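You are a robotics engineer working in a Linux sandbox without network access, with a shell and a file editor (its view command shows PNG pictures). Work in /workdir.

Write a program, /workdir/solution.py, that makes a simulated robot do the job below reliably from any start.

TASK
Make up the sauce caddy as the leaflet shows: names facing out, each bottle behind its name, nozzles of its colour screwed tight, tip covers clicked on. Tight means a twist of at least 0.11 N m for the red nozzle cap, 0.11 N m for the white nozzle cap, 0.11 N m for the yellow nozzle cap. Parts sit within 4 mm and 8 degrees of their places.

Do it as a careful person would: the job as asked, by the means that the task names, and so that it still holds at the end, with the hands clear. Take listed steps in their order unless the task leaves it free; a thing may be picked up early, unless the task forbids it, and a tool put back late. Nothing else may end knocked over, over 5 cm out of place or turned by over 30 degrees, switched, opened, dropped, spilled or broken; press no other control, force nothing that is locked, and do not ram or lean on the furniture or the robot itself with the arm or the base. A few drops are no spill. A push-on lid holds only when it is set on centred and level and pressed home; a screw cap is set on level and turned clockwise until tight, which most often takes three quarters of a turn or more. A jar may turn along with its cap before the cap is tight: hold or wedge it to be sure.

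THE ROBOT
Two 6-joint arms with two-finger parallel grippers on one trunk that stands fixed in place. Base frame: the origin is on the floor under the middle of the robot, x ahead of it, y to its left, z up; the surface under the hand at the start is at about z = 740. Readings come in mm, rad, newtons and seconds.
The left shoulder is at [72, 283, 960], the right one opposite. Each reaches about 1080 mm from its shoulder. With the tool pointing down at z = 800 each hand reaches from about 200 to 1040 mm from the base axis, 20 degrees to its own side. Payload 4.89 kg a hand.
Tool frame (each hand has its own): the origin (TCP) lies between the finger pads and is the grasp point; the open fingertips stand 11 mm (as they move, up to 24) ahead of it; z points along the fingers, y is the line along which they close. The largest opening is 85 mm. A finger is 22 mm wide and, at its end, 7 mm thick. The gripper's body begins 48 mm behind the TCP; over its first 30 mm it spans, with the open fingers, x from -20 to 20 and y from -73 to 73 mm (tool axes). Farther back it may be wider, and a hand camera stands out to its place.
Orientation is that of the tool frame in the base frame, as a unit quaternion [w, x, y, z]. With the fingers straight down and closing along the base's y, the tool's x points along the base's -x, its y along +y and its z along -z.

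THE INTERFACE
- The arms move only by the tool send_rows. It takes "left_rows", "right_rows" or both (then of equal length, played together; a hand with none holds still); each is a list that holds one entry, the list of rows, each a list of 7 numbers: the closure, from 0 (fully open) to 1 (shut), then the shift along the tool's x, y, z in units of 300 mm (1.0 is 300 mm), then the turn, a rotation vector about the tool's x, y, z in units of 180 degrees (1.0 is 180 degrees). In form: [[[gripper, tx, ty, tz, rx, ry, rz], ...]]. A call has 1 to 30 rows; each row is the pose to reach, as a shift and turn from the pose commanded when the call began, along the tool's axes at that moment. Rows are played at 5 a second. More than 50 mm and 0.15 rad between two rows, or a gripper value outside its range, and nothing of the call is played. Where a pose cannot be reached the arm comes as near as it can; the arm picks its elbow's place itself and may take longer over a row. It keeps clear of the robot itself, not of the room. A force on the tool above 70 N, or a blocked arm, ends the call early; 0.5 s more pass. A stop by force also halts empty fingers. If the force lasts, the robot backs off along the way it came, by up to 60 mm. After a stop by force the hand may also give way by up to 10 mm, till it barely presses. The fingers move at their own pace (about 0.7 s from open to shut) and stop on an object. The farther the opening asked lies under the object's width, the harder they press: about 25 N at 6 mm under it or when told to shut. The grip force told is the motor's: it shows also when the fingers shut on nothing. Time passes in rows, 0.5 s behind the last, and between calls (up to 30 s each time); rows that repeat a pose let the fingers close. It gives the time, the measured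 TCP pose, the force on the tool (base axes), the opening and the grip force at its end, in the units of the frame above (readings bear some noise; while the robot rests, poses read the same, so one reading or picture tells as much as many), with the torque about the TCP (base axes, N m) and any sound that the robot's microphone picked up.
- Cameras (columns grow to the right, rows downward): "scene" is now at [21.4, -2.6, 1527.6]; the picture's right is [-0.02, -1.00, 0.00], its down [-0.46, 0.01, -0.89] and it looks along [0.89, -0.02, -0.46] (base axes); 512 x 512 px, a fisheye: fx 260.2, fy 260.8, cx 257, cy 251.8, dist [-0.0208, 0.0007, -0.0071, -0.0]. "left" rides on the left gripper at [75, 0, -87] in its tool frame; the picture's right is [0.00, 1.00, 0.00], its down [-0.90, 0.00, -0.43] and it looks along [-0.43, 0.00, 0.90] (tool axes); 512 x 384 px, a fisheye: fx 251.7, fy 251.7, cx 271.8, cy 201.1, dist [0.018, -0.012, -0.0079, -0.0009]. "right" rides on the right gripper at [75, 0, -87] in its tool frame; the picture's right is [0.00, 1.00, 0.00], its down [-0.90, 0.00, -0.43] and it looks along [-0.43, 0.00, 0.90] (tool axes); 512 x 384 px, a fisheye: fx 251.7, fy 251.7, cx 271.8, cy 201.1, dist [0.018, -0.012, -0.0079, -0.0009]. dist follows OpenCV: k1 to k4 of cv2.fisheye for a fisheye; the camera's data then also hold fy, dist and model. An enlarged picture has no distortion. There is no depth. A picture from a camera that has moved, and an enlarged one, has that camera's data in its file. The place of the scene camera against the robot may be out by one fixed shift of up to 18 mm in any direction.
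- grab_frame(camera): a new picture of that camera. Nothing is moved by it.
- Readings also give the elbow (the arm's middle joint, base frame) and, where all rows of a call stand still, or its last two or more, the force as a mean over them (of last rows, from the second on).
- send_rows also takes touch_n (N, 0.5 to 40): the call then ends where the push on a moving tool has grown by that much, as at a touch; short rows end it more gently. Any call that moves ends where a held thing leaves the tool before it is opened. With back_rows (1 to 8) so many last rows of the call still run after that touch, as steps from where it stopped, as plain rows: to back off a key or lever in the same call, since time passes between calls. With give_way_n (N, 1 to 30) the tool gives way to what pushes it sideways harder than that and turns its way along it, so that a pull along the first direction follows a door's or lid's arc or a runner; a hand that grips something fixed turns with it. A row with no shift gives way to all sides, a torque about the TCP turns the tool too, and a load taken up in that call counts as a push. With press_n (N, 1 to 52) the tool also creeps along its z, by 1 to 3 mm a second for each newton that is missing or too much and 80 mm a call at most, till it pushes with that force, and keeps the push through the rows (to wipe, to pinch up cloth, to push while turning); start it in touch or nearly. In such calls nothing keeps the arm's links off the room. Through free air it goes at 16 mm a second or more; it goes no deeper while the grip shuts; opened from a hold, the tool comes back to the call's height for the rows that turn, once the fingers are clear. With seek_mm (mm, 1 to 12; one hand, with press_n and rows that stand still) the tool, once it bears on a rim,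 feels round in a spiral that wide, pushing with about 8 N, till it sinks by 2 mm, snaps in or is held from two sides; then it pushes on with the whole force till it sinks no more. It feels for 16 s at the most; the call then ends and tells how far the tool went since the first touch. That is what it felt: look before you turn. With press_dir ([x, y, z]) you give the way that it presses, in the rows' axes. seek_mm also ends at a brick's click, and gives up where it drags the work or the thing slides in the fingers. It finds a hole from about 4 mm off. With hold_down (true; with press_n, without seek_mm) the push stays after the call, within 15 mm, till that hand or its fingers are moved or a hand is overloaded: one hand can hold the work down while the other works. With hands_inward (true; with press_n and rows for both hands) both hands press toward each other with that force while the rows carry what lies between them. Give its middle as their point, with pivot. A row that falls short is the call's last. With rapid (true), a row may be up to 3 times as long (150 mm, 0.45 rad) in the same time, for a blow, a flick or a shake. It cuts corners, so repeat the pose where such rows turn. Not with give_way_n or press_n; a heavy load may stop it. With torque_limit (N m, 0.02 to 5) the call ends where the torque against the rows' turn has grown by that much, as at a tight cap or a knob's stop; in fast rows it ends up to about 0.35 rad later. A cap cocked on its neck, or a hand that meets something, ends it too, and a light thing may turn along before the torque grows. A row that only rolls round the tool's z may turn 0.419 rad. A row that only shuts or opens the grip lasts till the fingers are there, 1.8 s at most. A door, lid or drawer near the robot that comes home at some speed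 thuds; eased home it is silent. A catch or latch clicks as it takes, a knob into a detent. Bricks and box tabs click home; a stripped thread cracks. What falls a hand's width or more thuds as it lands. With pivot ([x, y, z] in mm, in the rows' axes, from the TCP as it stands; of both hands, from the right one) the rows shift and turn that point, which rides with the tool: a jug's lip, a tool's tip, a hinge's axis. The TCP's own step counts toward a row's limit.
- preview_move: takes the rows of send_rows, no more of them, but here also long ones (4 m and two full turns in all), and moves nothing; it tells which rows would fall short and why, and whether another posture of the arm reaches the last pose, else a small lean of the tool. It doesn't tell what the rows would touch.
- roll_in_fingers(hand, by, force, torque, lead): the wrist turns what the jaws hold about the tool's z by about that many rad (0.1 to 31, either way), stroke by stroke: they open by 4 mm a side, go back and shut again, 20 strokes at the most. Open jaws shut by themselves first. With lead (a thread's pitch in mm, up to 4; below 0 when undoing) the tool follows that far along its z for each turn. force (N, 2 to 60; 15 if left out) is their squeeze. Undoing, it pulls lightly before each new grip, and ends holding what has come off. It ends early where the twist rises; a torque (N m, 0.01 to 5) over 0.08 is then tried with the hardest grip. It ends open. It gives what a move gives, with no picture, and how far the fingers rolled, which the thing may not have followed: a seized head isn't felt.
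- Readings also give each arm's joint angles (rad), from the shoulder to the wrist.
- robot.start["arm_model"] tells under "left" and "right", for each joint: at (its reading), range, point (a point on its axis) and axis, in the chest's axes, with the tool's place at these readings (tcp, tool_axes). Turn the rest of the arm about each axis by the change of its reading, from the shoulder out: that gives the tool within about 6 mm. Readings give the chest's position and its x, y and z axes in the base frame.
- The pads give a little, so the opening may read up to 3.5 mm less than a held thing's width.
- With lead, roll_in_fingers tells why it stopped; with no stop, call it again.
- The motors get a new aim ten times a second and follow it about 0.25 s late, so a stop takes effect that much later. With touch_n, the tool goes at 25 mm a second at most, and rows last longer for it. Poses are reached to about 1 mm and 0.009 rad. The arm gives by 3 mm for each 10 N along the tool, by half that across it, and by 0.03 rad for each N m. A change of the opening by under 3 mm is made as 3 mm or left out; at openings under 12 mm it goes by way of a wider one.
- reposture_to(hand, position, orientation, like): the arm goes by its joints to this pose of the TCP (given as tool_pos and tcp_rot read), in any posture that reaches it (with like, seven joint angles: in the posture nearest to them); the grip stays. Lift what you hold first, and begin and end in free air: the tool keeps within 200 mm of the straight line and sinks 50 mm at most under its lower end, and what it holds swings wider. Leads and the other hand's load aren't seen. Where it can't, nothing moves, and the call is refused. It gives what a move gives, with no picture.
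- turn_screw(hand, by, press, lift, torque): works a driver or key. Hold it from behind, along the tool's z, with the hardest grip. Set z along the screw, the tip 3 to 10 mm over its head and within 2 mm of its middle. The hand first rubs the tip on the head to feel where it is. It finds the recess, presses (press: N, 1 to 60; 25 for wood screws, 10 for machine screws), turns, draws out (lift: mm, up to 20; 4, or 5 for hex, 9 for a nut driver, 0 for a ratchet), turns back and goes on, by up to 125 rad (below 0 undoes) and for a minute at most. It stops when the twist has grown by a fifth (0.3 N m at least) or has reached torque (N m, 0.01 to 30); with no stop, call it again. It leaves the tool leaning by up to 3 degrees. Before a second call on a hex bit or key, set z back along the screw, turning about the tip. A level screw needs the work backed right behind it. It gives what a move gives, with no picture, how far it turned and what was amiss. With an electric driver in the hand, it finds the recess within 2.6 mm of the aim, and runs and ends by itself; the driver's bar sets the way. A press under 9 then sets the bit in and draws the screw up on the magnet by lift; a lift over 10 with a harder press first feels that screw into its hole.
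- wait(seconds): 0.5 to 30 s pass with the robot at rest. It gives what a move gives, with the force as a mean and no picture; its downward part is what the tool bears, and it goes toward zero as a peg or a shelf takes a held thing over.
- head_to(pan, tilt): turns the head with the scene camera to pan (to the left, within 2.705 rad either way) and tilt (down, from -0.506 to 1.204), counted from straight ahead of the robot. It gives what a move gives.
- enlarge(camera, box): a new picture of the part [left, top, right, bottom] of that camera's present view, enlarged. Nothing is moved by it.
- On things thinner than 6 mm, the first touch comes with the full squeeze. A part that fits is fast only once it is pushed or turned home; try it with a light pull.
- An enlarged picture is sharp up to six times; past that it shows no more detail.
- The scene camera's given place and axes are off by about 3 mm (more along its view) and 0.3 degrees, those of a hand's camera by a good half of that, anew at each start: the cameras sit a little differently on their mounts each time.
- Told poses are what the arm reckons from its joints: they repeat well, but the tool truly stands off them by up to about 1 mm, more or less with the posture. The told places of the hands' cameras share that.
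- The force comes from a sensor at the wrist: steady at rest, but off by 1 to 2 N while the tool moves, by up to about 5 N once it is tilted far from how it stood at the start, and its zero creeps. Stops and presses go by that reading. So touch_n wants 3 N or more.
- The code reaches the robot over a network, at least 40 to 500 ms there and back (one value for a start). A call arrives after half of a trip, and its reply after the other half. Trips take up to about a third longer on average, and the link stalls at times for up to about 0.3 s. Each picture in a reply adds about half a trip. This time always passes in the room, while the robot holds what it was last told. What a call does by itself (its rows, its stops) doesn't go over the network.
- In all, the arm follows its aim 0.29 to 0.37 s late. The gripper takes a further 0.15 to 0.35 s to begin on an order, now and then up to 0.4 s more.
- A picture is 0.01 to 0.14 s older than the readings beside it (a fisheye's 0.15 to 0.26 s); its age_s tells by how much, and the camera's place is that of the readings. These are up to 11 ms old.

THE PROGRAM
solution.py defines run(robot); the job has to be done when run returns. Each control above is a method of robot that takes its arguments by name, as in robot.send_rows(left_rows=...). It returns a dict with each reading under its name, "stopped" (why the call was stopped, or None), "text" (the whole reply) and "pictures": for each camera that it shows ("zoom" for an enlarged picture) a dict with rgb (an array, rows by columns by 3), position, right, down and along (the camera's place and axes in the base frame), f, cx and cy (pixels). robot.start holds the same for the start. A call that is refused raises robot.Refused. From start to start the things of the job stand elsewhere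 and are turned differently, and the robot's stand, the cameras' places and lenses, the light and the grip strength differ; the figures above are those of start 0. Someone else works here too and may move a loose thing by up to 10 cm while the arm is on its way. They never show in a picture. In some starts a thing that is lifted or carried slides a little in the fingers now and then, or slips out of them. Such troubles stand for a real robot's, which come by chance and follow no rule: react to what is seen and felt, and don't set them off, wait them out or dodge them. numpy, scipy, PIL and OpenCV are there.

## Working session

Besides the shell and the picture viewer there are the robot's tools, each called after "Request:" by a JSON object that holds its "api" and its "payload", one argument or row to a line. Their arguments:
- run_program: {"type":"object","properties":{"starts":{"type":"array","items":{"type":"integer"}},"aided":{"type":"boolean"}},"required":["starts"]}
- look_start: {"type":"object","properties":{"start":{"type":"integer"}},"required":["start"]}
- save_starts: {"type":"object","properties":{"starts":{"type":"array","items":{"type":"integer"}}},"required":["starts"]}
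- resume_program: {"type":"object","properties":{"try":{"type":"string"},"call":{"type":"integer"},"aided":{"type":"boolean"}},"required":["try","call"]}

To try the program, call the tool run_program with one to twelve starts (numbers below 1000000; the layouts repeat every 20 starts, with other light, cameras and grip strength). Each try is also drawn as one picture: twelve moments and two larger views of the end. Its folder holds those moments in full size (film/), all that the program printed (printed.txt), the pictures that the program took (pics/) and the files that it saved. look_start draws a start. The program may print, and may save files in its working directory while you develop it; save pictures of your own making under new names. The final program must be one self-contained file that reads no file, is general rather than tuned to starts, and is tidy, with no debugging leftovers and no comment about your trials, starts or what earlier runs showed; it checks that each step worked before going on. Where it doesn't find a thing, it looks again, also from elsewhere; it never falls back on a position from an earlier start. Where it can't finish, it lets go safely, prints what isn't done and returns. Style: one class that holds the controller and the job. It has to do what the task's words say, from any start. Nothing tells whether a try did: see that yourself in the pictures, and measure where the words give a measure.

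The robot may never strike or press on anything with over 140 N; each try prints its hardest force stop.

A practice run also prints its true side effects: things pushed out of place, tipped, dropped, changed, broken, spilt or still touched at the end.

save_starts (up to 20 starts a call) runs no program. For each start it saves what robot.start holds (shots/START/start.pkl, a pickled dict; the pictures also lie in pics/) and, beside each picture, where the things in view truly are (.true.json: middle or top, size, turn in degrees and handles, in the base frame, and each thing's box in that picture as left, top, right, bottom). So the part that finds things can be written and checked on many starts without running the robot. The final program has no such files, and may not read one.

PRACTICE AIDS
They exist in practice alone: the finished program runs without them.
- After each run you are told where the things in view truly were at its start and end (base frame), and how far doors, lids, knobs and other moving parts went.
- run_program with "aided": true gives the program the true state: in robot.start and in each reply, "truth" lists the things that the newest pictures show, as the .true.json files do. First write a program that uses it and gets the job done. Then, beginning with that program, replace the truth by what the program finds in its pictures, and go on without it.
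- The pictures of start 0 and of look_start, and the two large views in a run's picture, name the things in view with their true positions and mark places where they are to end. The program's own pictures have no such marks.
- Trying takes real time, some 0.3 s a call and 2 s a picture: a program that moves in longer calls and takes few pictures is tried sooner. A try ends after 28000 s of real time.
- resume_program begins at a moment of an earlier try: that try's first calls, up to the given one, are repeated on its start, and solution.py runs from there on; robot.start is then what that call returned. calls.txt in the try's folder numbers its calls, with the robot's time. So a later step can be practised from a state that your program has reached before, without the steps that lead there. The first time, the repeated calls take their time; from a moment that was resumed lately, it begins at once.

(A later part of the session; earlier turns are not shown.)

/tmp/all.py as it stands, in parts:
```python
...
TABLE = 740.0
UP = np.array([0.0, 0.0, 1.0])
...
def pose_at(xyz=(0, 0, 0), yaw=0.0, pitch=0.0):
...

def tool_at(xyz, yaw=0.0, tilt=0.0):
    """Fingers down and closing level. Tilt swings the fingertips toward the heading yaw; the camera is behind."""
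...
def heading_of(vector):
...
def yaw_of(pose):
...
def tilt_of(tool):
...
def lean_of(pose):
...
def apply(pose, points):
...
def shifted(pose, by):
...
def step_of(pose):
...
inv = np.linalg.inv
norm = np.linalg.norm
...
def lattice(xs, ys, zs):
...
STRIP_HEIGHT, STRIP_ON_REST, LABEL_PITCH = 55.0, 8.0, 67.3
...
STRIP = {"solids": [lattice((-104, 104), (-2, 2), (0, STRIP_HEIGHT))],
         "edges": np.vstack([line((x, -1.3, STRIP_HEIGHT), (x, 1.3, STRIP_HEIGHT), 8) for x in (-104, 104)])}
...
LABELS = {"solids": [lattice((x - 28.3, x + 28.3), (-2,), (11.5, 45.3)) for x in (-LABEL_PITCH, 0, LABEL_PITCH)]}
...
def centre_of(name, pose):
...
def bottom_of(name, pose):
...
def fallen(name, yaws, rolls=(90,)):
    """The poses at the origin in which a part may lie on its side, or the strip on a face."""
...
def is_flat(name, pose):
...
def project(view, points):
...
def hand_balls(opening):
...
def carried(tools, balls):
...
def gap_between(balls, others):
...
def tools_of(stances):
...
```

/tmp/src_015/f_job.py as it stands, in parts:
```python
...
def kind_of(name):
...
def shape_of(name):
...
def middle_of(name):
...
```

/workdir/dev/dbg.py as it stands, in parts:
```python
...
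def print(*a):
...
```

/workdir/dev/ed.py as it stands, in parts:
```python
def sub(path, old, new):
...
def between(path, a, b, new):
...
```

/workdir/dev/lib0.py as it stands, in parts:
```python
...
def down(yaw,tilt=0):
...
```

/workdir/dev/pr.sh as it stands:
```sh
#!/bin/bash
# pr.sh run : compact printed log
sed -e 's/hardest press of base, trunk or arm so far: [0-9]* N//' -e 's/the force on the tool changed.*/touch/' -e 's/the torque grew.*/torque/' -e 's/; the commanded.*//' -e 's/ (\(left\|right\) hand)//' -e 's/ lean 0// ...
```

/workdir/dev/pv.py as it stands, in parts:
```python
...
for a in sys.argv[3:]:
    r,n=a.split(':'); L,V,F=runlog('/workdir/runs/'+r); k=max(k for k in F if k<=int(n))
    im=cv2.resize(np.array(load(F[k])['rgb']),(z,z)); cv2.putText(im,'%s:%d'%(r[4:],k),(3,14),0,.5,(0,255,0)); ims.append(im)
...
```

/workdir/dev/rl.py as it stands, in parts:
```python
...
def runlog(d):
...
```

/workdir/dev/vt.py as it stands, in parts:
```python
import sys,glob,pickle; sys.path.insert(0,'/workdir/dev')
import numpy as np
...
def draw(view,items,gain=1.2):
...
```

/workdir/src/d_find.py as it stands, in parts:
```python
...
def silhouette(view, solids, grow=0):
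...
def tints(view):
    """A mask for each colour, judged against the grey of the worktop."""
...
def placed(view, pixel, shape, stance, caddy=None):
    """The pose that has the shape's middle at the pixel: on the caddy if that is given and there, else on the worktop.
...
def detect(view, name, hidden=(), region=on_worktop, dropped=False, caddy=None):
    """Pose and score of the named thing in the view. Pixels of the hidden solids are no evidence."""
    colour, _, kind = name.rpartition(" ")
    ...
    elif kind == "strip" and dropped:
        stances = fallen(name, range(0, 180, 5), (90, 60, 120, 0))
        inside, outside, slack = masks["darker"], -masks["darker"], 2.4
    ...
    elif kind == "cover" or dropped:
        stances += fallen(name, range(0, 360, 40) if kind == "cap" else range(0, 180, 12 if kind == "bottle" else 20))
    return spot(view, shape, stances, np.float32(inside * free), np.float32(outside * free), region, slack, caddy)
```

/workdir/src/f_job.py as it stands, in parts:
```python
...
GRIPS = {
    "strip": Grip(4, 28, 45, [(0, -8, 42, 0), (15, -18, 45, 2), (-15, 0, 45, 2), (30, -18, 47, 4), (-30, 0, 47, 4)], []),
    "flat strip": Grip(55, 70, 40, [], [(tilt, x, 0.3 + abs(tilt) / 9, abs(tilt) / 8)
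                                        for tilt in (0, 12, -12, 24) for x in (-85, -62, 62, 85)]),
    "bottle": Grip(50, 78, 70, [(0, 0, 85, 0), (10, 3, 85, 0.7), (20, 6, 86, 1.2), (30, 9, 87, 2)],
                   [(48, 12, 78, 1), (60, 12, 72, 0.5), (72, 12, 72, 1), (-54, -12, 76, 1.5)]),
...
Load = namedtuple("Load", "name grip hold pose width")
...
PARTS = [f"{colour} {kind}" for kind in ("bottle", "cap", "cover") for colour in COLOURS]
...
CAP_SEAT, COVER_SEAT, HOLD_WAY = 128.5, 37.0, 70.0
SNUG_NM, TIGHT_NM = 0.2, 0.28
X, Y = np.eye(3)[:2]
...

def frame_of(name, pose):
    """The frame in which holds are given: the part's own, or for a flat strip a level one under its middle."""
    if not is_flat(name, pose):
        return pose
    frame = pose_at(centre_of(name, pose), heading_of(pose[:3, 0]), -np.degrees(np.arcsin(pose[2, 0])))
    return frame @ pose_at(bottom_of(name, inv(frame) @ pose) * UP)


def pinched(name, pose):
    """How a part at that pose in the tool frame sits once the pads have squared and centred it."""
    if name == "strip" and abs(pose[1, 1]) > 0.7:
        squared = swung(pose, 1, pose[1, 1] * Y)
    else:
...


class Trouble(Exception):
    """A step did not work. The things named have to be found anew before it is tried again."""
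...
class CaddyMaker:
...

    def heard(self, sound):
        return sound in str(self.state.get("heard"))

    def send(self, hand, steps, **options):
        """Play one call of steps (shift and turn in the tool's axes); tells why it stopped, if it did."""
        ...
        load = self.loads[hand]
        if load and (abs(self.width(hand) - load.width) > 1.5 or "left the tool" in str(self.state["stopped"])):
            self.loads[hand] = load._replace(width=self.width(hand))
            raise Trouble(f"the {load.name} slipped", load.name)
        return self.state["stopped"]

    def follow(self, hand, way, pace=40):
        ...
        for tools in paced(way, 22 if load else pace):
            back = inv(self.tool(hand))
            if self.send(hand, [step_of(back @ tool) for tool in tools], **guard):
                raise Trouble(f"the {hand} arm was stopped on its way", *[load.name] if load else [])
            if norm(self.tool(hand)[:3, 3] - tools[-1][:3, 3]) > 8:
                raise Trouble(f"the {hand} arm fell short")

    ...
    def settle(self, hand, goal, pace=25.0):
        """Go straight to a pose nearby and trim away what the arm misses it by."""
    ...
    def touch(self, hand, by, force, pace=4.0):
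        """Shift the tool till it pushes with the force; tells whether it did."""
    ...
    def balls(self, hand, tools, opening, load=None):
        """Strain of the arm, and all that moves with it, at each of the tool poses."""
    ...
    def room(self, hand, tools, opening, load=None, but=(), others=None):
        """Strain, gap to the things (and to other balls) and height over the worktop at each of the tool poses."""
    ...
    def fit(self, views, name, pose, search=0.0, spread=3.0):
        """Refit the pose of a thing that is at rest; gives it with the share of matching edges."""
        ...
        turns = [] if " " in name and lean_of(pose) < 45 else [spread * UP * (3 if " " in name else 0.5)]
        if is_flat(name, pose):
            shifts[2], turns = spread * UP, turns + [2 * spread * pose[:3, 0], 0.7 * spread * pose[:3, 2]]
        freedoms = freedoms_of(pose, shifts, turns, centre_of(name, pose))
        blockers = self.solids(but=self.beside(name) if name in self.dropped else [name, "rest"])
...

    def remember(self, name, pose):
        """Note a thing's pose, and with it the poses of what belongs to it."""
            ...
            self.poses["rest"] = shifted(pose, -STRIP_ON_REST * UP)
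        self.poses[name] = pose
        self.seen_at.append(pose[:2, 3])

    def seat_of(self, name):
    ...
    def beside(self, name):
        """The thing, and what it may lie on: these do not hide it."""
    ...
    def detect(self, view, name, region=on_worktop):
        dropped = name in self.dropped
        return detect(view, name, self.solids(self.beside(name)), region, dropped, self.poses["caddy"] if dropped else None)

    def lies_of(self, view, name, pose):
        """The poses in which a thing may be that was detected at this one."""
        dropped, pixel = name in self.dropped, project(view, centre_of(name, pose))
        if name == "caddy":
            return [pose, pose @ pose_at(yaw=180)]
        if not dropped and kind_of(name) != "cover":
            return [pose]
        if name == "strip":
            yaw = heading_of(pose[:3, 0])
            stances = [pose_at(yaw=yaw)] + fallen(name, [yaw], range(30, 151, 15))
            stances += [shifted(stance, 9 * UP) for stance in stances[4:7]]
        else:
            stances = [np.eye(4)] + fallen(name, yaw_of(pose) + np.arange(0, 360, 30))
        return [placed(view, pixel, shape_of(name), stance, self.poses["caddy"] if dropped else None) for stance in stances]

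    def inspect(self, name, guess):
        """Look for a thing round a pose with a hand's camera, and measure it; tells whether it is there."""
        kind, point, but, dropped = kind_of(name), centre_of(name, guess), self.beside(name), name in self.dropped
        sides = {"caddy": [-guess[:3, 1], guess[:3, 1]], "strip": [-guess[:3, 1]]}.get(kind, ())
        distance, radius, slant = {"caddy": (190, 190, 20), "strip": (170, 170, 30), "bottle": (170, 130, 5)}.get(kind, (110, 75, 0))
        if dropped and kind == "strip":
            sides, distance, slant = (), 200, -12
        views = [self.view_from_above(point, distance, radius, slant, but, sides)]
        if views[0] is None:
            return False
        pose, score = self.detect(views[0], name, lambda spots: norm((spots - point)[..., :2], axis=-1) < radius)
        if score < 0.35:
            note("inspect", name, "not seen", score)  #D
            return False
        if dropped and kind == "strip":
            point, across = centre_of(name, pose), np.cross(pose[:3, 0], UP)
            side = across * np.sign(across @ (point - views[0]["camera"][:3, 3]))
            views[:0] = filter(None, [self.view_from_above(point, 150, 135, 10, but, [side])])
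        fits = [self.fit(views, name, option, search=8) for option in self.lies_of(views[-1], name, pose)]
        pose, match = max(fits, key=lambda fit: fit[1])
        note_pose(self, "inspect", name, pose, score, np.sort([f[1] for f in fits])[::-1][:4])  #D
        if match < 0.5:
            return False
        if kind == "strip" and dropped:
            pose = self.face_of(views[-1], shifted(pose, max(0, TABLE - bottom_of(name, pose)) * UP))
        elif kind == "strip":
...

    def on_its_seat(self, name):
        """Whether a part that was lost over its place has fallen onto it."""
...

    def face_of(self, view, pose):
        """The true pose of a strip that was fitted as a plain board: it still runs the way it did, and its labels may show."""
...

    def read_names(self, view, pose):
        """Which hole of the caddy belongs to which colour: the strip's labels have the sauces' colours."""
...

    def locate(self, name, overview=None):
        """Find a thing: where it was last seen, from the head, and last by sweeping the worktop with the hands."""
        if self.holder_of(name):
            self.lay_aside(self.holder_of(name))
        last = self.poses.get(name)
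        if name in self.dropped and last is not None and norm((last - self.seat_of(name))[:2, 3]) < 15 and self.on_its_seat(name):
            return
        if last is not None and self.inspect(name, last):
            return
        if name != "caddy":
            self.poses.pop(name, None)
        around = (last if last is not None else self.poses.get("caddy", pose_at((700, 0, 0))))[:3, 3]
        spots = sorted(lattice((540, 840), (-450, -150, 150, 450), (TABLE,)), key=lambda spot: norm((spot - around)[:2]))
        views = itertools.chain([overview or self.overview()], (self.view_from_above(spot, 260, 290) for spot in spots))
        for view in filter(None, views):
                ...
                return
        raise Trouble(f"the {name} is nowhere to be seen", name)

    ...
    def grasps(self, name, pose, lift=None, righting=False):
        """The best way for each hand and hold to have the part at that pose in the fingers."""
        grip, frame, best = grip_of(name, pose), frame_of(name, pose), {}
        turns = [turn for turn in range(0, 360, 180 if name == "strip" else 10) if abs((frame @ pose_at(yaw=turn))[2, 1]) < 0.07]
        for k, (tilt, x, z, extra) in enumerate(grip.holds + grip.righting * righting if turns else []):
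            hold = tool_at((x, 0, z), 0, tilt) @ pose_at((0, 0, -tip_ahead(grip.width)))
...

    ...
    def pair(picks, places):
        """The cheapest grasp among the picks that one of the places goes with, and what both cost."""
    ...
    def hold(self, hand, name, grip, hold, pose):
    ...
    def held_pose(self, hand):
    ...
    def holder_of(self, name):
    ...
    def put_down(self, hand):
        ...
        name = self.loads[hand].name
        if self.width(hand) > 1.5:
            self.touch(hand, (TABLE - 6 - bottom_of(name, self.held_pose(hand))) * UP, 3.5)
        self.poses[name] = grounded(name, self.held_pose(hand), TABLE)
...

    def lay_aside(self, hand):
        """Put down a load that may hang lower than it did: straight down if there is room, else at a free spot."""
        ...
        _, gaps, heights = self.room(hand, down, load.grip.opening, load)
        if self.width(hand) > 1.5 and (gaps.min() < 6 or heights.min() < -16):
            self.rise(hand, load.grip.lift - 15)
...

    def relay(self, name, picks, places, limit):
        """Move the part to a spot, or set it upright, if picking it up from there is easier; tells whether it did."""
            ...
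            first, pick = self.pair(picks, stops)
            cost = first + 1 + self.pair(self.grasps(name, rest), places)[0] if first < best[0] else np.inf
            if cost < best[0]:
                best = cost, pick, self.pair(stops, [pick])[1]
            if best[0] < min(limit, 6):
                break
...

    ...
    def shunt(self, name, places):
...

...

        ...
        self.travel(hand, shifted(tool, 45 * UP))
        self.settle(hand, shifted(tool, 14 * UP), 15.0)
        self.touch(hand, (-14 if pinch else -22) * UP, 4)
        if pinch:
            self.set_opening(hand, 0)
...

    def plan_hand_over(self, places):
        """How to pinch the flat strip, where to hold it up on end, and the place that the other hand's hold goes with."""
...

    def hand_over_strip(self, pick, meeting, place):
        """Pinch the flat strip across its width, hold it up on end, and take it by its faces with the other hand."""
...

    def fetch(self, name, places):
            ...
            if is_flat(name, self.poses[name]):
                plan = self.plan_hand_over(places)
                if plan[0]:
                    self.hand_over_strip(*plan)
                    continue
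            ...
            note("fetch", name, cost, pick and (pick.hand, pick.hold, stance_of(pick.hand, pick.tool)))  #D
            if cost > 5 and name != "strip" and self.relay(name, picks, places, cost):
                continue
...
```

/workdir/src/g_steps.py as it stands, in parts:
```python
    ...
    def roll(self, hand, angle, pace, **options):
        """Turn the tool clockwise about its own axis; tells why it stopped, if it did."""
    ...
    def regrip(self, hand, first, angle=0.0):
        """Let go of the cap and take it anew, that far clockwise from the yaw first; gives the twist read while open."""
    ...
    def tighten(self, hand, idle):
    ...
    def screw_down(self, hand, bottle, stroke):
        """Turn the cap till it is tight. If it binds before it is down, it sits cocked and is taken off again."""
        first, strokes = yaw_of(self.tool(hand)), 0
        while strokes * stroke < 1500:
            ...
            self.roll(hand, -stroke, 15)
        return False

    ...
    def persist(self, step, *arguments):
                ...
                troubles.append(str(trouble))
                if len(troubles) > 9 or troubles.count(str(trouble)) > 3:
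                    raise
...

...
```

View /workdir/v/m.png

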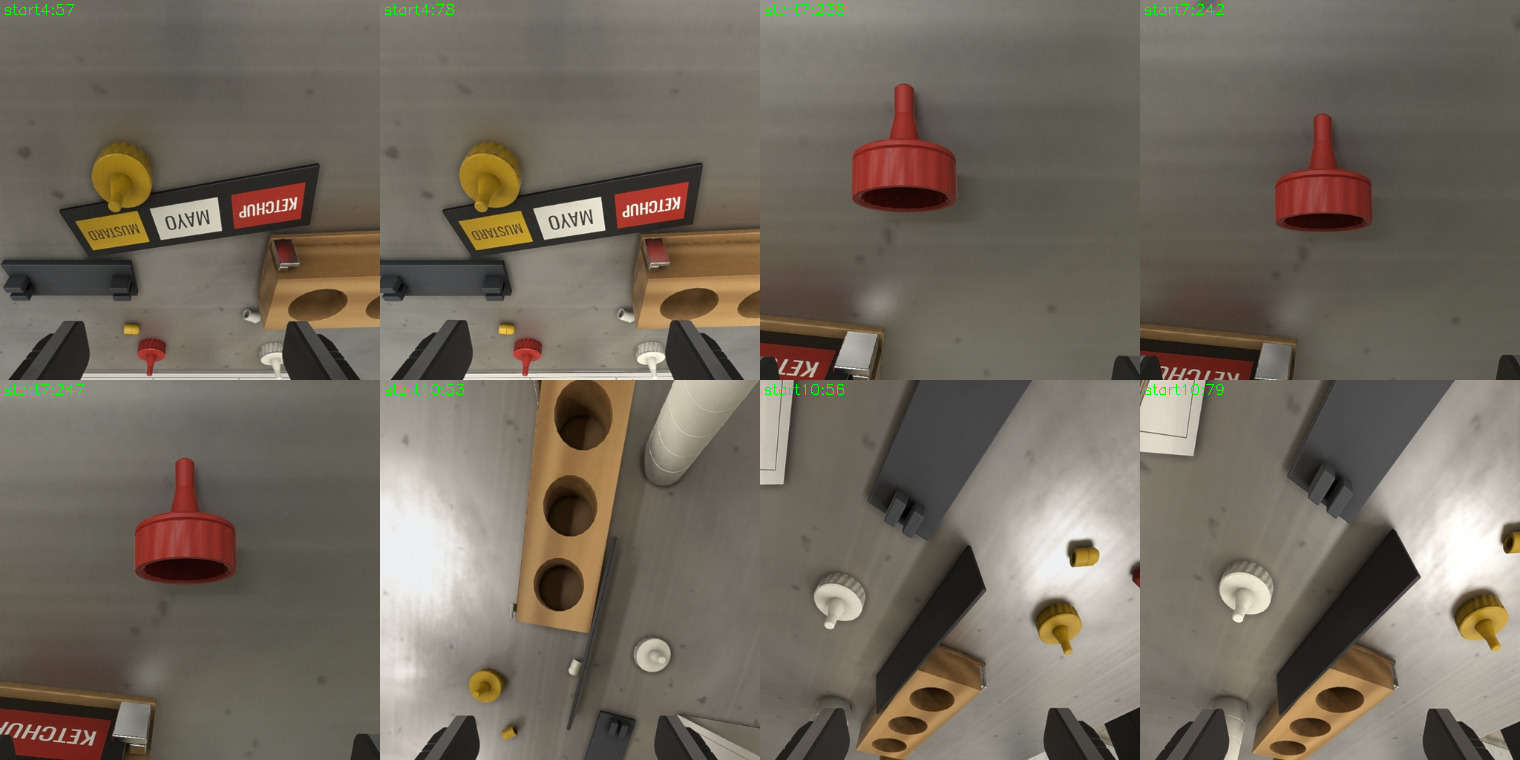

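```bash
cd /workdir; p(){ bash dev/pr.sh $1 | awk -v a=$2 -v b=$3 '{n=substr($1,2)+0} n>=a && n<=b' | cut -c1-${4:-190}; }; echo S3; p 017_start3 296 500 | grep -v "press_n\|plans"; echo S11; p 017_start11 160 182; grep -h "^#[0-9]* inspect" runs/017*/notes.txt | grep -v "not seen" | sed 's/.*inspect \([a-z]* [a-z]*\).*lean [0-9]* \([0-9.]*\) \[\([0-9.]*\).*/\1 \2 \3/' | awk '$NF<0.86' | sort -k4 | tr '\n' ';'
```

```text
S3
#296 DROPPED white cap [610.7  -2.3 941.6]
#297 Trouble: the white cap slipped.
#302 inspect white cap [564.7  -4.8 754.3] yaw -1.1 lean 120 0.40 [0.64 0.64 0.52 0.5 ] TRUE [565.0, -6.0, 758.0] yaw 93.0 tilt 104 err [-0.3  1.2 -3.7]
#302 fetch white cap inf None
#302 shunt white cap right 62 [559.92  -4.73 760.18  -1.13  15.  ] [-64.95  37.5    0.    50.     0.  ]
#308    right {'touch_n': 4} [560.5, -5.4, 760.4] F [1.2, 0.3, 0.2] T [-0.02, 0.2, -0.01] w 62.40
#315 inspect white cap [506.2  39.9 754.7] yaw 43.1 lean 120 0.89 [0.98 0.95 0.56 0.46] TRUE [506.0, 40.0, 755.0] yaw 152.0 tilt 120 err [ 0.2 -0.1 -0.3]
#315 fetch white cap inf None
#315 shunt white cap left 62 [506.24  39.86 761.18 -36.87   0.  ] [-17.5  -30.31   0.     0.     0.  ]
#323    left {'touch_n': 4} [505.3, 39.5, 762.0] F [0.9, -0.5, -0.3] T [0.03, 0.16, 0.01] w 60.30
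#330 inspect white cap [493.6  15.3 754.9] yaw 45.1 lean 120 0.72 [0.99 0.43 0.42 0.38] TRUE [494.0, 16.0, 755.0] yaw 154.0 tilt 120 err [-0.4 -0.7 -0.1]
#330 fetch white cap inf None
#330 relay white cap 7.42 [471.5    0.   769.33] right (5, 0) [490.49  12.09 772.47  45.08 -40.  ]
#335 pick white cap [493.6  16.2 754.8] yaw 45.4 lean 120 0.98 TRUE [494.0, 16.0, 755.0] yaw 154.0 tilt 120 err [-0.4  0.2 -0.2]
#340    right {'touch_n': 6} [490.6, 13.1, 771.9] F [-1.0, 1.8, 0.7] T [-0.18, -0.2, 0.23] w 64.50
#344    right {'touch_n': 3.5} [471.6, 0.3, 769.4] F [2.6, -0.2, -0.5] T [0.03, 0.08, -0.01] w 41.70 stopped in row 11: touch
#349 inspect white cap [467.5   0.5 763.5] yaw 0.0 1.00 [0.99 0.37 0.35 0.35] err [0.5 0.5 0.5]
#349 fetch white cap 4.06 ('left', (0, 0), array([467.46,   0.49, 764.74, -30.  ,   0.  ]))
#354 pick white cap [468.   -0.6 763.7] yaw 0.0 0.91 err [ 1.  -0.6  0.7]
#359    left {'touch_n': 6} [467.3, -0.8, 765.2] F [1.2, -0.4, 0.2] T [0.02, 0.22, 0.03] w 63.90
#366 hold white bottle [633.4  -1.5 820.2] yaw -94.2 0.90 err [0.4 0.5 0.2]
#370    right {'touch_n': 6} [624.8, 0.0, 846.8] F [2.1, 0.1, -3.0] T [-0.08, -0.3, -0.09] w 60.30
#372 in hand white cap moved [ 0.11 -0.16 -0.02] 0.12 [0.92 0.91 0.29 0.35 0.31 0.92]
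#372 neck white bottle [633.   -0.9 820. ] yaw -94.2 1.00 err [0.  0.1 0. ]
#376    left {'touch_n': 4} [633.6, -0.7, 914.0] F [1.2, -0.8, -0.4] T [0.07, 0.21, 0.0] w 42.00 stopped in row 5: touch
#376 cap on [ -0.41   0.28 140.05]
#382 stroke 240.10 138.05
#389 stroke 239.85 135.45
#396 stroke 236.25 133.35
#406 twists [0.22 0.27 0.15 0.43]
#437 Trouble: the white cap does not screw down.
#442    left {'touch_n': 3.5} [500.7, 25.0, 768.8] F [0.9, -0.9, 0.4] T [0.06, 0.14, 0.02] w 42.00 stopped in row 20: touch
#447 inspect white cap [501.5  24.6 763.6] yaw 0.0 1.00 [1.   0.34 0.34 0.34] err [ 0.5 -0.4  0.6]
#447 fetch white cap 6.49 ('right', (0, 0), array([501.46,  24.58, 764.92,  30.  ,   0.  ]))
#452 pick white cap [501.2  25.4 763.5] yaw 0.0 0.97 err [0.2 0.4 0.5]
#457    right {'touch_n': 6} [501.7, 25.2, 765.2] F [0.0, -0.6, 0.7] T [0.07, -0.01, 0.01] w 64.50
#463 hold white bottle [633.8  -1.6 820.1] yaw -94.2 0.86 err [ 0.8 -0.6  0.1]
#467    left {'touch_n': 6} [625.2, -1.1, 847.8] F [-0.9, -0.4, -0.5] T [-0.23, -0.09, 0.13] w 60.00
#469 in hand white cap moved [-0.25 -0.05  0.28] 0.98 [0.86 0.84 0.31 0.35 0.37 0.86]
#469 neck white bottle [633.   -1.6 819.9] yaw -94.2 0.97 err [-0.   0.4 -0.1]
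#473    right {'touch_n': 4} [633.6, -1.2, 908.4] F [-0.2, -0.4, 0.7] T [0.04, 0.04, 0.02] w 42.00 stopped in row 7: touch
#473 cap on [ -0.09   0.16 134.75]
#479 stroke 99.80 133.65
#486 stroke 100.21 132.35
#493 stroke 100.05 131.55
#500 stroke 100.31 130.05
S11
#164 pick yellow bottle [725.6 114.9 811.3] yaw 0.0 1.00 err [0.6 0.9 0.3]
#169    right {'touch_n': 6} [725.0, 114.9, 846.3] F [0.2, 0.0, 0.5] T [0.03, 0.03, 0.0] w 78.40
#172    right {'touch_n': 4} [645.8, -163.0, 927.6] F [0.5, 0.1, -2.3] T [-0.01, 0.08, 0.02] w 48.80 stopped in row 18: touch
#172 Trouble: the right arm was stopped on its way.
#174    right {'touch_n': 4} [599.8, -100.2, 926.3] F [0.8, 0.1, -2.5] T [0.01, 0.12, 0.01] w 48.80
#175    right {'touch_n': 3.5} [599.5, -100.2, 868.2] F [-0.1, 0.3, -1.6] T [-0.04, 0.03, 0.02] w 48.80 stopped in row 18: touch
#180 inspect yellow bottle [ 597.8 -101.   811.4] yaw 0.0 0.90 [0.99 0.17 0.16 0.16] err [0.8 0.  0.4]
#180 fetch yellow bottle 0.04 ('right', (0, 0), array([ 597.76, -101.  ,  846.32,   20.  ,    0.  ]))
strip  0.37 0.56;strip  0.38 0.37;strip  0.41 0.58;strip  0.43 0.27;strip  0.54 0.84;strip  0.62 0.48;white cover 0.55 0.3;red cap 0.43 0.45;red cap 0.46 0.53;red cap 0.41 0.58;white cap 0.40 0.64;red bottle 0.42 0.66;red bottle 0.84 0.78;red bottle 0.56 0.8;red bottle 0.46 0.81;red bottle 0.64 0.83;red bottle 0.81 0.84;white cover 0.77 0.84;white cover 0.95 0.84;white cap 0.74 0.85;
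```

```bash
cd /workdir; python - <<'E'
import sys; sys.path.insert(0,'dev')
from ed import *
# detection
sub('d_find.py','range(0, 180, 5), (90, 60, 120, 0))','range(0, 180, 5), (90, 60, 120, 30, 150, 0))')
sub('d_find.py','range(0, 360, 40) if kind == "cap" else range(0, 180, 12 if kind == "bottle" else 20))','{"cap": range(0, 360, 10), "bottle": range(0, 360, 6), "cover": range(0, 180, 20)}[kind])')
sub('f_job.py','''self.poses["caddy"] if dropped else None)

    def lies_of''','''self.poses.get("caddy") if dropped else None)

    def lies_of''')
between('f_job.py','    def lies_of(','    def on_its_seat(','''    def lies_of(self, view, name, pose):
        """The poses in which a thing may be that was detected at this one."""
        dropped, pixel = name in self.dropped, project(view, centre_of(name, pose))
        if name == "caddy":
            return [pose, pose @ pose_at(yaw=180)]
        if not dropped and kind_of(name) != "cover":
            return [pose]
        if name == "strip":
            stances = fallen(name, [heading_of(pose[:3, 0])], range(0, 180, 15))
            stances += [shifted(stance, 9 * UP) for stance in stances[5:8]]
        else:
            stances = [np.eye(4)] + fallen(name, yaw_of(pose) + np.arange(0, 360, 30 if kind_of(name) == "cover" else 180))
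        return [placed(view, pixel, shape_of(name), stance, self.poses.get("caddy") if dropped else None) for stance in stances]

    def inspect(self, name, guess):
        """Look for a thing round a pose with a hand's camera, and measure it; tells whether it is there."""
        kind, point, but, dropped = kind_of(name), centre_of(name, guess), self.beside(name), name in self.dropped
        sides = {"caddy": [-guess[:3, 1], guess[:3, 1]], "strip": [-guess[:3, 1]]}.get(kind, ())
        distance, radius, slant = {"caddy": (190, 190, 20), "strip": (170, 170, 30), "bottle": (170, 130, 5)}.get(kind, (110, 75, 0))
        shots = [(distance, slant, sides)]
        if dropped and kind == "strip":
            shots = [(185, 5, [side * np.cross(guess[:3, 0], UP)]) for side in (1, -1)]
        views, options, scores = [], [], []
        for distance, slant, sides in shots:
            view = self.view_from_above(point, distance, radius, slant, but, sides)
            if view:
                pose, score = self.detect(view, name, lambda spots: norm((spots - point)[..., :2], axis=-1) < radius)
                scores.append(score)  #D
                views.append(view)
                if score > 0.35:
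                    options += self.lies_of(view, name, pose)
                    point = centre_of(name, pose)
        fits = [self.fit(views, name, option, search=8) for option in options]
        pose, match = max(fits, key=lambda fit: fit[1], default=(None, 0.0))
        note_pose(self, "inspect", name, pose, np.array(scores), np.sort([f[1] for f in fits])[::-1][:4])  #D
        if match < 0.62:
            return False
        if kind == "strip" and dropped:
            pose = self.face_of(views, shifted(pose, max(0, TABLE - bottom_of(name, pose)) * UP))
        elif kind == "strip":
            self.read_names(views[0], pose)
        self.remember(name, pose)
        return True

''')
sub('f_job.py','views, options, scores = [], [], []\n','views, options = [], []\n        scores = []  #D\n')
between('f_job.py','    def face_of(','    def read_names(','''    def face_of(self, views, pose):
        """The true pose of a strip that was fitted as a plain board: it still runs the way it did, and its labels may show."""
        middle = pose_at(middle_of(STRIP))
        poses = [pose @ middle @ pose_at(yaw=yaw, pitch=pitch) @ inv(middle) for yaw in (0, 180) for pitch in (0, 180)]
        poses = [each for each in poses if each[:3, 0] @ self.strip_ran > 0]
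        view = max(views, key=lambda view: abs(apply(inv(pose), view["camera"][:3, 3])[1]))
        facing, averted = sorted(poses, key=lambda each: apply(inv(each), view["camera"][:3, 3])[1])
        labels = silhouette(view, [apply(facing, label) for label in LABELS["solids"]])
        return facing if np.mean((tints(view)["red"] | tints(view)["yellow"])[labels]) > 0.15 else averted

''')
sub('f_job.py','''        if is_flat(name, pose):
            shifts[2], turns = spread * UP, turns + [2 * spread * pose[:3, 0], 0.7 * spread * pose[:3, 2]]
''','''        if name == "strip" and name in self.dropped:
            shifts[2], turns = spread * UP, turns + [2 * spread * pose[:3, 0], 0.7 * spread * np.cross(pose[:3, 0], UP)]
        elif turns and name in self.dropped and kind_of(name) != "cover":
            shifts[2], turns = spread / 3 * UP, turns + [spread * pose[:3, 1]]
''')
sub('f_job.py','''        if self.holder_of(name):
            self.lay_aside(self.holder_of(name))
        last = self.poses.get(name)
        if name in self.dropped and last is not None and norm((last - self.seat_of(name))[:2, 3]) < 15 and self.on_its_seat(name):
            return
        if last is not None and self.inspect(name, last):
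            return
        if name != "caddy":
            self.poses.pop(name, None)
''','''        if self.holder_of(name):
            self.lay_aside(self.holder_of(name))
            if norm((self.poses[name] - self.seat_of(name))[:2, 3]) < 15 and self.on_its_seat(name):
                return
        last = self.poses.get(name)
        if last is not None and self.inspect(name, last):
            return
        if name != "caddy":
            self.poses.pop(name, None)
        if name in PARTS:
            self.dropped.add(name)
''')
sub('f_job.py','''        raise Trouble(f"the {name} is nowhere to be seen", name)''','''        if name == "strip" and self.holes:
            self.dropped.add(name)
        raise Trouble(f"the {name} is nowhere to be seen", name)''')
sub('f_job.py','''        self.poses[name] = pose
        self.seen_at''','''        if name == "strip":
            self.strip_ran = pose[:3, 0]
        self.poses[name] = pose
        self.seen_at''')
# slips
sub('f_job.py','''        if load and (abs(self.width(hand) - load.width) > 1.5 or "left the tool" in str(self.state["stopped"])):
            self.loads[hand] = load._replace(width=self.width(hand))
''','''        gone = "left the tool" in str(self.state["stopped"])
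        if load and load.width > 1.5 and (gone or abs(self.width(hand) - load.width) > 1.5):
            self.loads[hand] = load._replace(width=0 if gone else self.width(hand))
''')
sub('f_job.py','''        if self.width(hand) > 1.5:
            self.touch''','''        if self.loads[hand].width > 1.5:
            self.touch''')
sub('f_job.py','if self.width(hand) > 1.5 and (gaps','if load.width > 1.5 and (gaps')
sub('f_job.py','''            back = inv(self.tool(hand))
            if self.send(hand, [step_of(back @ tool) for tool in tools], **guard):
                raise Trouble(f"the {hand} arm was stopped on its way", *[load.name] if load else [])
''','''            back, force = inv(self.tool(hand)), self.force(hand)
            if self.send(hand, [step_of(back @ tool) for tool in tools], **guard):
                met = load and norm(self.force(hand) - force) > 2
                raise Trouble(f"the {hand} arm was stopped on its way", *[load.name] if met else [])
''')
sub('f_job.py','''    def heard(self''','''    def force(self, hand):
        return np.array(self.state[hand + "_contact_force"])

    def heard(self''')
sub('g_steps.py','len(troubles) > 9 or troubles.count(str(trouble)) > 3','len(troubles) > 12 or troubles.count(str(trouble)) > 5')
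# cap
between('g_steps.py','        first, strokes = yaw_of','        return False','''        first, turned = yaw_of(self.tool(hand)), 0.0
        for _ in range(1500 // stroke + 1):
            stopped = self.roll(hand, stroke, 9, press_n=6, torque_limit=SNUG_NM)
            turned += (first - yaw_of(self.tool(hand)) + 30) % 360 - 30
            height = self.held_pose(hand)[2, 3] - bottle[2, 3]
            note("stroke", turned, height)  #D
            idle = self.regrip(hand, first)
            if stopped:
                if not self.tighten(hand, idle):
                    turned += (first - yaw_of(self.tool(hand)) + 30) % 360 - 30
                    self.regrip(hand, first)
                elif height < CAP_SEAT + 3.5 or turned > 0.9 * THREAD:
                    return True
                else:
                    break
        for _ in range(int(min(turned, THREAD) / stroke) + 2):
            self.regrip(hand, first, stroke)
            self.roll(hand, -stroke, 15)
''')
sub('f_job.py','SNUG_NM, TIGHT_NM = 0.2, 0.28','SNUG_NM, TIGHT_NM, THREAD = 0.2, 0.28, 720.0')
# strip: leaning, relay
sub('f_job.py','(30, -18, 47, 4), (-30, 0, 47, 4)], []),','(30, -18, 47, 4), (-30, 0, 47, 4)],\n                  [(0, x, 42, 1) for x in (-85, -50, 50, 85)]),')
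sub('f_job.py','for x in (-85, -62, 62, 85)]','for x in (-85, -62, -35, 0, 35, 62, 85)]')
between('f_job.py','def frame_of(','def pinched(','''def frame_of(name, pose):
    """The frame in which holds are given: the part's own; for the strip a level one under its middle or its top edge."""
    if name != "strip":
        return pose
    level = pose_at(yaw=heading_of(pose[:3, 0]), pitch=-np.degrees(np.arcsin(pose[2, 0])))
    if not is_flat(name, pose):
        return shifted(level, apply(pose, 48 * UP) - apply(level, 48 * UP))
    frame = shifted(level, centre_of(name, pose))
    return frame @ pose_at(bottom_of(name, inv(frame) @ pose) * UP)


''')
sub('f_job.py','''        turns = [turn for turn in range(0, 360, 180 if name == "strip" else 10) if abs((frame @ pose_at(yaw=turn))[2, 1]) < 0.07]
''','''        turns = [turn for turn in range(0, 360, 180 if name == "strip" else 10) if abs((frame @ pose_at(yaw=turn))[2, 1]) < 0.1]
''')
sub('f_job.py','grip.righting * righting if turns else [])','grip.righting * righting)')
sub('f_job.py','''first + 1 + self.pair(self.grasps(name, rest), places)[0] if first < best[0] else np.inf''','''first + 1 + self.onward(name, rest, places) if first < best[0] else np.inf''')
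sub('f_job.py','''    def relay(self''','''    def onward(self, name, pose, places):
        """What it costs to bring the part from that pose to one of the places without putting it down."""
        return self.plan_hand_over(pose, places)[0] if is_flat(name, pose) else self.pair(self.grasps(name, pose), places)[0]

    def relay(self''')
sub('f_job.py','''            if best[0] < min(limit, 6):''','''            if best[0] < min(limit, 12 if name == "strip" else 6):''')
between('f_job.py','    def plan_hand_over(','    def hand_over_strip(','''    def plan_hand_over(self, pose, places):
        """Cost, how to pinch the flat strip, where to hold it up on end, and the place for the other hand's hold."""
        seat, best = self.seat_of("strip"), (np.inf, None, None, None)
        spots = lattice((600, 700, 800), (-120, 0, 120), (970, 1030, 1090))
        for pick in sorted(self.grasps("strip", pose, righting=True), key=lambda pick: pick.cost):
            load = Load("strip", GRIPS["flat strip"], pick.hold, inv(pick.tool) @ pose, STRIP_HEIGHT)
            tilt = tilt_of(pick.tool) - tilt_of(frame_of("strip", pose) @ tool_at((0, 0, 0), pick.hold[1])) + 90
            givers = tools_of(np.array([(*spot, yaw, tilt) for spot in spots for yaw in range(-90, 91, 15)], float))
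            for place in places:
                relative = load.pose @ inv(seat) @ place.tool
                if (place.hand == pick.hand or pick.cost + place.cost > best[0]
                        or gap_between(carried(relative[None], hand_balls(40)), hand_balls(70))[0] < 8):
                    continue
                strain, *spare = self.room(pick.hand, givers, STRIP_HEIGHT, load, but=["strip"])
                reach, *more = self.room(place.hand, givers @ relative, 40, but=["strip"])
                costs = np.where(np.min(spare + more, 0) > 25, pick.cost + place.cost + strain + reach, np.inf)
                giver = givers[costs.argmin()][None]
                giving, taking = self.balls(pick.hand, giver, 70)[1], self.balls(place.hand, giver @ relative, 40)[1]
                if costs.min() < best[0] and gap_between(taking, giving[0])[0] > 8:
                    best = costs.min(), pick, giver[0], place
        return best

''')
sub('f_job.py','''                plan = self.plan_hand_over(places)
                if plan[0]:
''','''                cost, *plan = self.plan_hand_over(self.poses[name], places)
                if cost < np.inf:
''')
sub('f_job.py','''if cost > 5 and name != "strip" and self.relay''','''if cost > (9 if name == "strip" else 5) and self.relay''')
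sub('f_job.py','''        self.settle(hand, shifted(tool, 14 * UP), 15.0)
        self.touch(hand, (-14 if pinch else -22) * UP, 4)
''','''        self.touch(hand, (tool - self.tool(hand))[:3, 3] - (0 if pinch else 8) * UP, 4)
''')
E
cat > dev/t_insp.py <<'E'
# replay inspect() on logged views: t_insp.py run:name:n[,n] ...
import sys,time; sys.path.insert(0,'/workdir/dev')
from rl import *
def note(*a): print('   ',*a)
def note_pose(s,tag,name,pose,*a):
    t=s.T.get(name)
    if pose is None: return print('    NONE',*a)
    print('   ',centre_of(name,pose).round(1),'yaw %.0f lean %.0f'%(yaw_of(pose),lean_of(pose)),*[np.round(x,2) for x in a],'TRUE',t and (t['centre'],t['yaw'],t['tilt']),end='')
import vt; vt.note=note; vt.note_pose=note_pose
class R: start={}
class P(CaddyMaker):
    def __init__(s,vs):
        super().__init__(R()); s.vs=vs; s.v=v=vs[-1]; s.poses=dict(v['poses']); s.T=v['truth']
    def tool(s,h): return s.v['tools'][h][0]
    def width(s,h): return s.v['tools'][h][1]
    def view_from_above(s,*a):
        if s.vs: s.v=s.vs.pop(0); s.w=view(s.v); return s.w
ims=[]
for a in sys.argv[1:]:
    r,name,ns=a.split(':'); name=name.replace('_',' '); L,V,F=runlog('/workdir/runs/'+r); vs=[V[int(n)] for n in ns.split(',')]; v=vs[0]; p=P(vs); p.dropped.add(name); p.strip_ran=-Y; t=time.time(); print(a,end='')
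    g=v['poses'].get(name); g=g if g is not None else pose_at(apply(v['tool'],(20,0,110))*(1,1,0)+(0,0,TABLE))
    ok=p.inspect(name,g); print(' ->',ok,'%.1fs'%(time.time()-t))
    ims.append(cv2.resize(draw(p.w,[(shape_of(name),p.poses[name])] if ok else []),(400,400)))
ims+=[ims[0]*0]*(-len(ims)%4); cv2.imwrite('/workdir/v/m.png',np.vstack([np.hstack(ims[k:k+4]) for k in range(0,len(ims),4)])[...,::-1])
E
grep -H "^#[0-9]* inspect" runs/017*/notes.txt | grep "TRUE\|not seen" | grep -v cover | cut -c6-175
```

```text
017_start10/notes.txt:#56 inspect strip [ 817.8 -257.7  764.7] yaw -90.3 lean 140 0.62 [0.48 0.47 0.46 0.38] TRUE [803.0, -180.0, 767.0] yaw -92.0 tilt 10 err [ 14.8 -77.
017_start10/notes.txt:#62 inspect strip not seen 0.24
017_start10/notes.txt:#71 inspect strip [217.9  70.8 764.8] yaw 35.4 lean 30 0.43 [0.27 0.26 0.25 0.25] TRUE [803.0, -180.0, 767.0] yaw -92.0 tilt 10 err [-585.1  250.8  
017_start10/notes.txt:#79 inspect strip [ 825.5 -195.4  764.9] yaw -91.8 lean 155 0.37 [0.56 0.54 0.53 0.35] TRUE [803.0, -180.0, 767.0] yaw -92.0 tilt 10 err [ 22.5 -15.
017_start10/notes.txt:#93 inspect strip [804.4  32.3 740.7] yaw -87.8 lean 94 0.38 [0.37 0.36 0.31 0.29] TRUE [803.0, -180.0, 767.0] yaw -92.0 tilt 10 err [  1.4 212.3 -2
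017_start10/notes.txt:#100 inspect strip not seen 0.25
017_start10/notes.txt:#111 inspect strip [ 793.7 -182.1  759. ] yaw -92.6 lean 139 0.41 [0.58 0.55 0.53 0.52] TRUE [803.0, -180.0, 767.0] yaw -92.0 tilt 10 err [-9.3 -2.1
017_start10/notes.txt:#136 inspect strip [ 834.7 -182.2  741.4] yaw 72.5 lean 88 0.78 [0.97 0.97 0.96 0.87] TRUE [834.0, -182.0, 742.0] yaw -107.0 tilt 90 err [ 0.7 -0.2 
017_start10/notes.txt:#205 inspect red bottle [813.2 149.4 764.9] yaw -11.4 lean 90 0.64 [0.83 0.73 0.32 0.25] TRUE [816.0, 149.0, 765.0] yaw 79.0 tilt 90 err [-2.8  0.4 
017_start11/notes.txt:#89 inspect red bottle [656.3  69.3 764.7] yaw -13.0 lean 90 0.56 [0.8  0.56 0.18 0.15] TRUE [655.0, 70.0, 765.0] yaw 77.0 tilt 90 err [ 1.3 -0.7 -0
017_start11/notes.txt:#102 inspect red bottle [580.   69.9 764.7] yaw -52.3 lean 90 0.42 [0.66 0.45 0.24 0.18] TRUE [579.0, 71.0, 765.0] yaw 37.0 tilt 90 err [ 1.  -1.1 -
017_start3/notes.txt:#53 inspect strip [ 626.7 -303.   746.1] yaw 89.6 lean 86 0.76 [0.87 0.84 0.84 0.79] TRUE [626.0, -302.0, 742.0] yaw -82.0 tilt 90 err [ 0.7 -1.   4.
017_start3/notes.txt:#124 inspect red bottle [604.3 244.6 764.6] yaw 175.5 lean 90 0.50 [0.88 0.69 0.28 0.17] TRUE [604.0, 245.0, 765.0] yaw 85.0 tilt 90 err [ 0.3 -0.4 -
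017_start3/notes.txt:#302 inspect white cap [564.7  -4.8 754.3] yaw -1.1 lean 120 0.40 [0.64 0.64 0.52 0.5 ] TRUE [565.0, -6.0, 758.0] yaw 93.0 tilt 104 err [-0.3  1.2 -3
017_start3/notes.txt:#315 inspect white cap [506.2  39.9 754.7] yaw 43.1 lean 120 0.89 [0.98 0.95 0.56 0.46] TRUE [506.0, 40.0, 755.0] yaw 152.0 tilt 120 err [ 0.2 -0.1 -
017_start3/notes.txt:#330 inspect white cap [493.6  15.3 754.9] yaw 45.1 lean 120 0.72 [0.99 0.43 0.42 0.38] TRUE [494.0, 16.0, 755.0] yaw 154.0 tilt 120 err [-0.4 -0.7 -
017_start4/notes.txt:#57 inspect strip [ 657.  -249.5  740.9] yaw -80.8 lean 92 0.70 [0.96 0.8  0.79 0.69] TRUE [657.0, -250.0, 742.0] yaw -79.0 tilt 90 err [-0.   0.5 -1
017_start4/notes.txt:#74 inspect strip [ 657.1 -238.3  740.6] yaw -81.2 lean 92 0.80 [0.95 0.77 0.76 0.73] TRUE [657.0, -239.0, 742.0] yaw -79.0 tilt 90 err [ 0.1  0.7 -1
017_start4/notes.txt:#78 inspect strip [ 656.8 -238.4  740.2] yaw -79.4 lean 92 0.82 [0.95 0.75 0.73 0.66] TRUE [657.0, -239.0, 742.0] yaw -79.0 tilt 90 err [-0.2  0.6 -1
017_start4/notes.txt:#82 inspect strip [ 657.  -238.4  740.7] yaw -79.7 lean 92 0.81 [0.94 0.76 0.76 0.73] TRUE [657.0, -239.0, 742.0] yaw -79.0 tilt 90 err [ 0.   0.6 -1
017_start4/notes.txt:#86 inspect strip [ 656.8 -238.2  740.9] yaw -79.4 lean 92 0.82 [0.95 0.95 0.75 0.75] TRUE [657.0, -239.0, 742.0] yaw -79.0 tilt 90 err [-0.2  0.8 -1
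017_start5/notes.txt:#90 inspect red bottle [745.4 210.7 764.8] yaw -163.5 lean 90 0.46 [0.81 0.76 0.25 0.21] TRUE [745.0, 211.0, 765.0] yaw 106.0 tilt 90 err [ 0.4 -0.3 
017_start5/notes.txt:#104 inspect red bottle [788.4 151.1 764.6] yaw -114.1 lean 90 0.42 [0.9  0.66 0.19 0.17] TRUE [788.0, 151.0, 765.0] yaw 156.0 tilt 90 err [ 0.4  0.1
017_start7/notes.txt:#54 inspect strip [714.9 -10.8 743.4] yaw 79.2 lean 88 0.86 [0.89 0.89 0.88 0.88] TRUE [714.0, -11.0, 742.0] yaw -101.0 tilt 90 err [0.9 0.2 1.4]
017_start7/notes.txt:#124 inspect red bottle [735.6 276.8 764.8] yaw 177.6 lean 90 0.58 [0.99 0.71 0.26 0.24] TRUE [735.0, 278.0, 765.0] yaw 88.0 tilt 90 err [ 0.6 -1.2 -
017_start7/notes.txt:#137 inspect red bottle [788.6 242.7 764.6] yaw 127.5 lean 90 0.44 [1.   0.62 0.27 0.25] TRUE [788.0, 243.0, 765.0] yaw 38.0 tilt 90 err [ 0.6 -0.3 -
017_start7/notes.txt:#232 inspect red cap not seen 0.00
017_start7/notes.txt:#238 inspect red cap [558.  237.5 760.8] yaw 0.6 lean 90 0.43 [0.45 0.37 0.36 0.35] TRUE [531.0, 238.0, 755.0] yaw 103.0 tilt 120 err [27.  -0.5  5.8
017_start7/notes.txt:#242 inspect red cap [557.9 237.6 760.8] yaw -0.1 lean 90 0.46 [0.53 0.38 0.35 0.34] TRUE [531.0, 238.0, 755.0] yaw 103.0 tilt 120 err [26.9 -0.4  5.
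017_start7/notes.txt:#247 inspect red cap [534.3 237.4 754.4] yaw -179.3 lean 120 0.41 [0.58 0.49 0.37 0.35] TRUE [531.0, 238.0, 755.0] yaw 103.0 tilt 120 err [ 3.3 -0.6 
017_start7/notes.txt:#266 inspect red cap [547.2 205.1 754.3] yaw -155.6 lean 120 0.98 [1.   0.57 0.48 0.44] TRUE [547.0, 205.0, 755.0] yaw 122.0 tilt 120 err [ 0.2  0.1 
017_start8/notes.txt:#56 inspect strip [783.2 -87.5 746.9] yaw 108.3 lean 82 0.54 [0.84 0.72 0.71 0.71] TRUE [784.0, -86.0, 746.0] yaw -57.0 tilt 88 err [-0.8 -1.5  0.9]
017_start8/notes.txt:#129 inspect red bottle [608.8 247.1 764.7] yaw -2.3 lean 90 0.84 [0.91 0.57 0.2  0.17] TRUE [609.0, 247.0, 765.0] yaw 88.0 tilt 90 err [-0.2  0.1 -0
017_start9/notes.txt:#55 inspect strip [ 768.3 -108.   741.5] yaw 71.9 lean 88 0.78 [0.98 0.7  0.68 0.66] TRUE [768.0, -109.0, 742.0] yaw -102.0 tilt 90 err [ 0.3  1.  -0
017_start9/notes.txt:#128 inspect red bottle [688.2 363.2 764.7] yaw 170.1 lean 90 0.89 [0.97 0.62 0.25 0.18] TRUE [687.0, 363.0, 765.0] yaw 80.0 tilt 90 err [ 1.2  0.2 -
017_start9/notes.txt:#193 inspect yellow bottle not seen 0.20
017_start9/notes.txt:#199 inspect yellow bottle not seen 0.05
017_start9/notes.txt:#223 inspect yellow bottle not seen 0.05
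017_start9/notes.txt:#248 inspect yellow bottle not seen 0.05
017_start9/notes.txt:#273 inspect yellow bottle not seen 0.05
```

```bash
cd /workdir; python - <<'E'
import pickle
for r,a,b in (('017_start10',50,112),('017_start3',48,54),('017_start8',50,57),('017_start4',52,58)):
    L,V=pickle.load(open(f'/workdir/runs/{r}/log.pkl','rb')); print(r,[v['n'] for v in V if a<=v['n']<=b])
E
(python dev/t_insp.py 017_start10:red_bottle:205 017_start11:red_bottle:89 017_start11:red_bottle:102 017_start5:red_bottle:90 017_start3:white_cap:302 017_start7:red_cap:238 017_start7:red_cap:242 017_start7:red_cap:247 017_start10:strip:53,56 017_start10:strip:56,79 017_start9:yellow_bottle:199 017_start9:yellow_bottle:193)
```

```text
017_start10 [53, 56, 62, 65, 67, 69, 71, 74, 76, 79, 91, 93, 100, 103, 106, 109, 111]
017_start3 [51, 53]
017_start8 [52, 56]
017_start4 [55, 57]
017_start10:red_bottle:205    [817.7 148.5 762.9] yaw -11 lean 90 [0.99] [0.96 0.65 0.37] TRUE ([816.0, 149.0, 765.0], 79.0, 90) -> True 1.8s
017_start11:red_bottle:89    [656.7  68.9 762.2] yaw -13 lean 90 [0.98] [0.99 0.65 0.27] TRUE ([655.0, 70.0, 765.0], 77.0, 90) -> True 1.9s
017_start11:red_bottle:102    [579.6  71.1 762.4] yaw -53 lean 88 [0.95] [0.92 0.59 0.15] TRUE ([579.0, 71.0, 765.0], 37.0, 90) -> True 3.2s
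017_start5:red_bottle:90    [746.5 210.9 762.9] yaw -164 lean 89 [0.7] [0.97 0.75 0.25] TRUE ([745.0, 211.0, 765.0], 106.0, 90) -> True 2.6s
017_start3:white_cap:302    [560.    3.8 755.7] yaw 40 lean 119 [0.4] [0.64 0.5  0.43 0.31] TRUE ([565.0, -6.0, 758.0], 93.0, 104) -> True 2.1s
017_start7:red_cap:238    [531.7 237.4 752.8] yaw -179 lean 120 [1.] [1.   0.56 0.3  0.26] TRUE ([531.0, 238.0, 755.0], 103.0, 120) -> True 2.0s
017_start7:red_cap:242    [531.6 237.4 753.3] yaw -179 lean 120 [0.99] [1.   0.6  0.32 0.27] TRUE ([531.0, 238.0, 755.0], 103.0, 120) -> True 2.0s
017_start7:red_cap:247    [531.7 237.4 753.2] yaw -179 lean 120 [1.] [1.   0.61 0.3  0.26] TRUE ([531.0, 238.0, 755.0], 103.0, 120) -> True 1.8s
017_start10:strip:53,56    [ 802.5 -177.7  761.7] yaw -92 lean 173 [0.62 0.55] [0.86 0.68 0.65 0.62] TRUE ([803.0, -180.0, 767.0], -92.0, 10) -> True 14.9s
017_start10:strip:56,79    [ 802.4 -179.   765. ] yaw -92 lean 170 [0.55 0.56] [0.96 0.95 0.95 0.95] TRUE ([803.0, -180.0, 767.0], -92.0, 10) -> True 19.7s
017_start9:yellow_bottle:199    [519.9 216.7 764.9] yaw -154 lean 91 [0.89] [1.   0.71 0.29] TRUE ([519.0, 217.0, 765.0], -64.0, 90) -> True 2.2s
017_start9:yellow_bottle:193    [520.2 217.5 763.3] yaw -154 lean 89 [0.84] [1.   0.7  0.26] TRUE ([519.0, 217.0, 765.0], -64.0, 90) -> True 2.5s
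```

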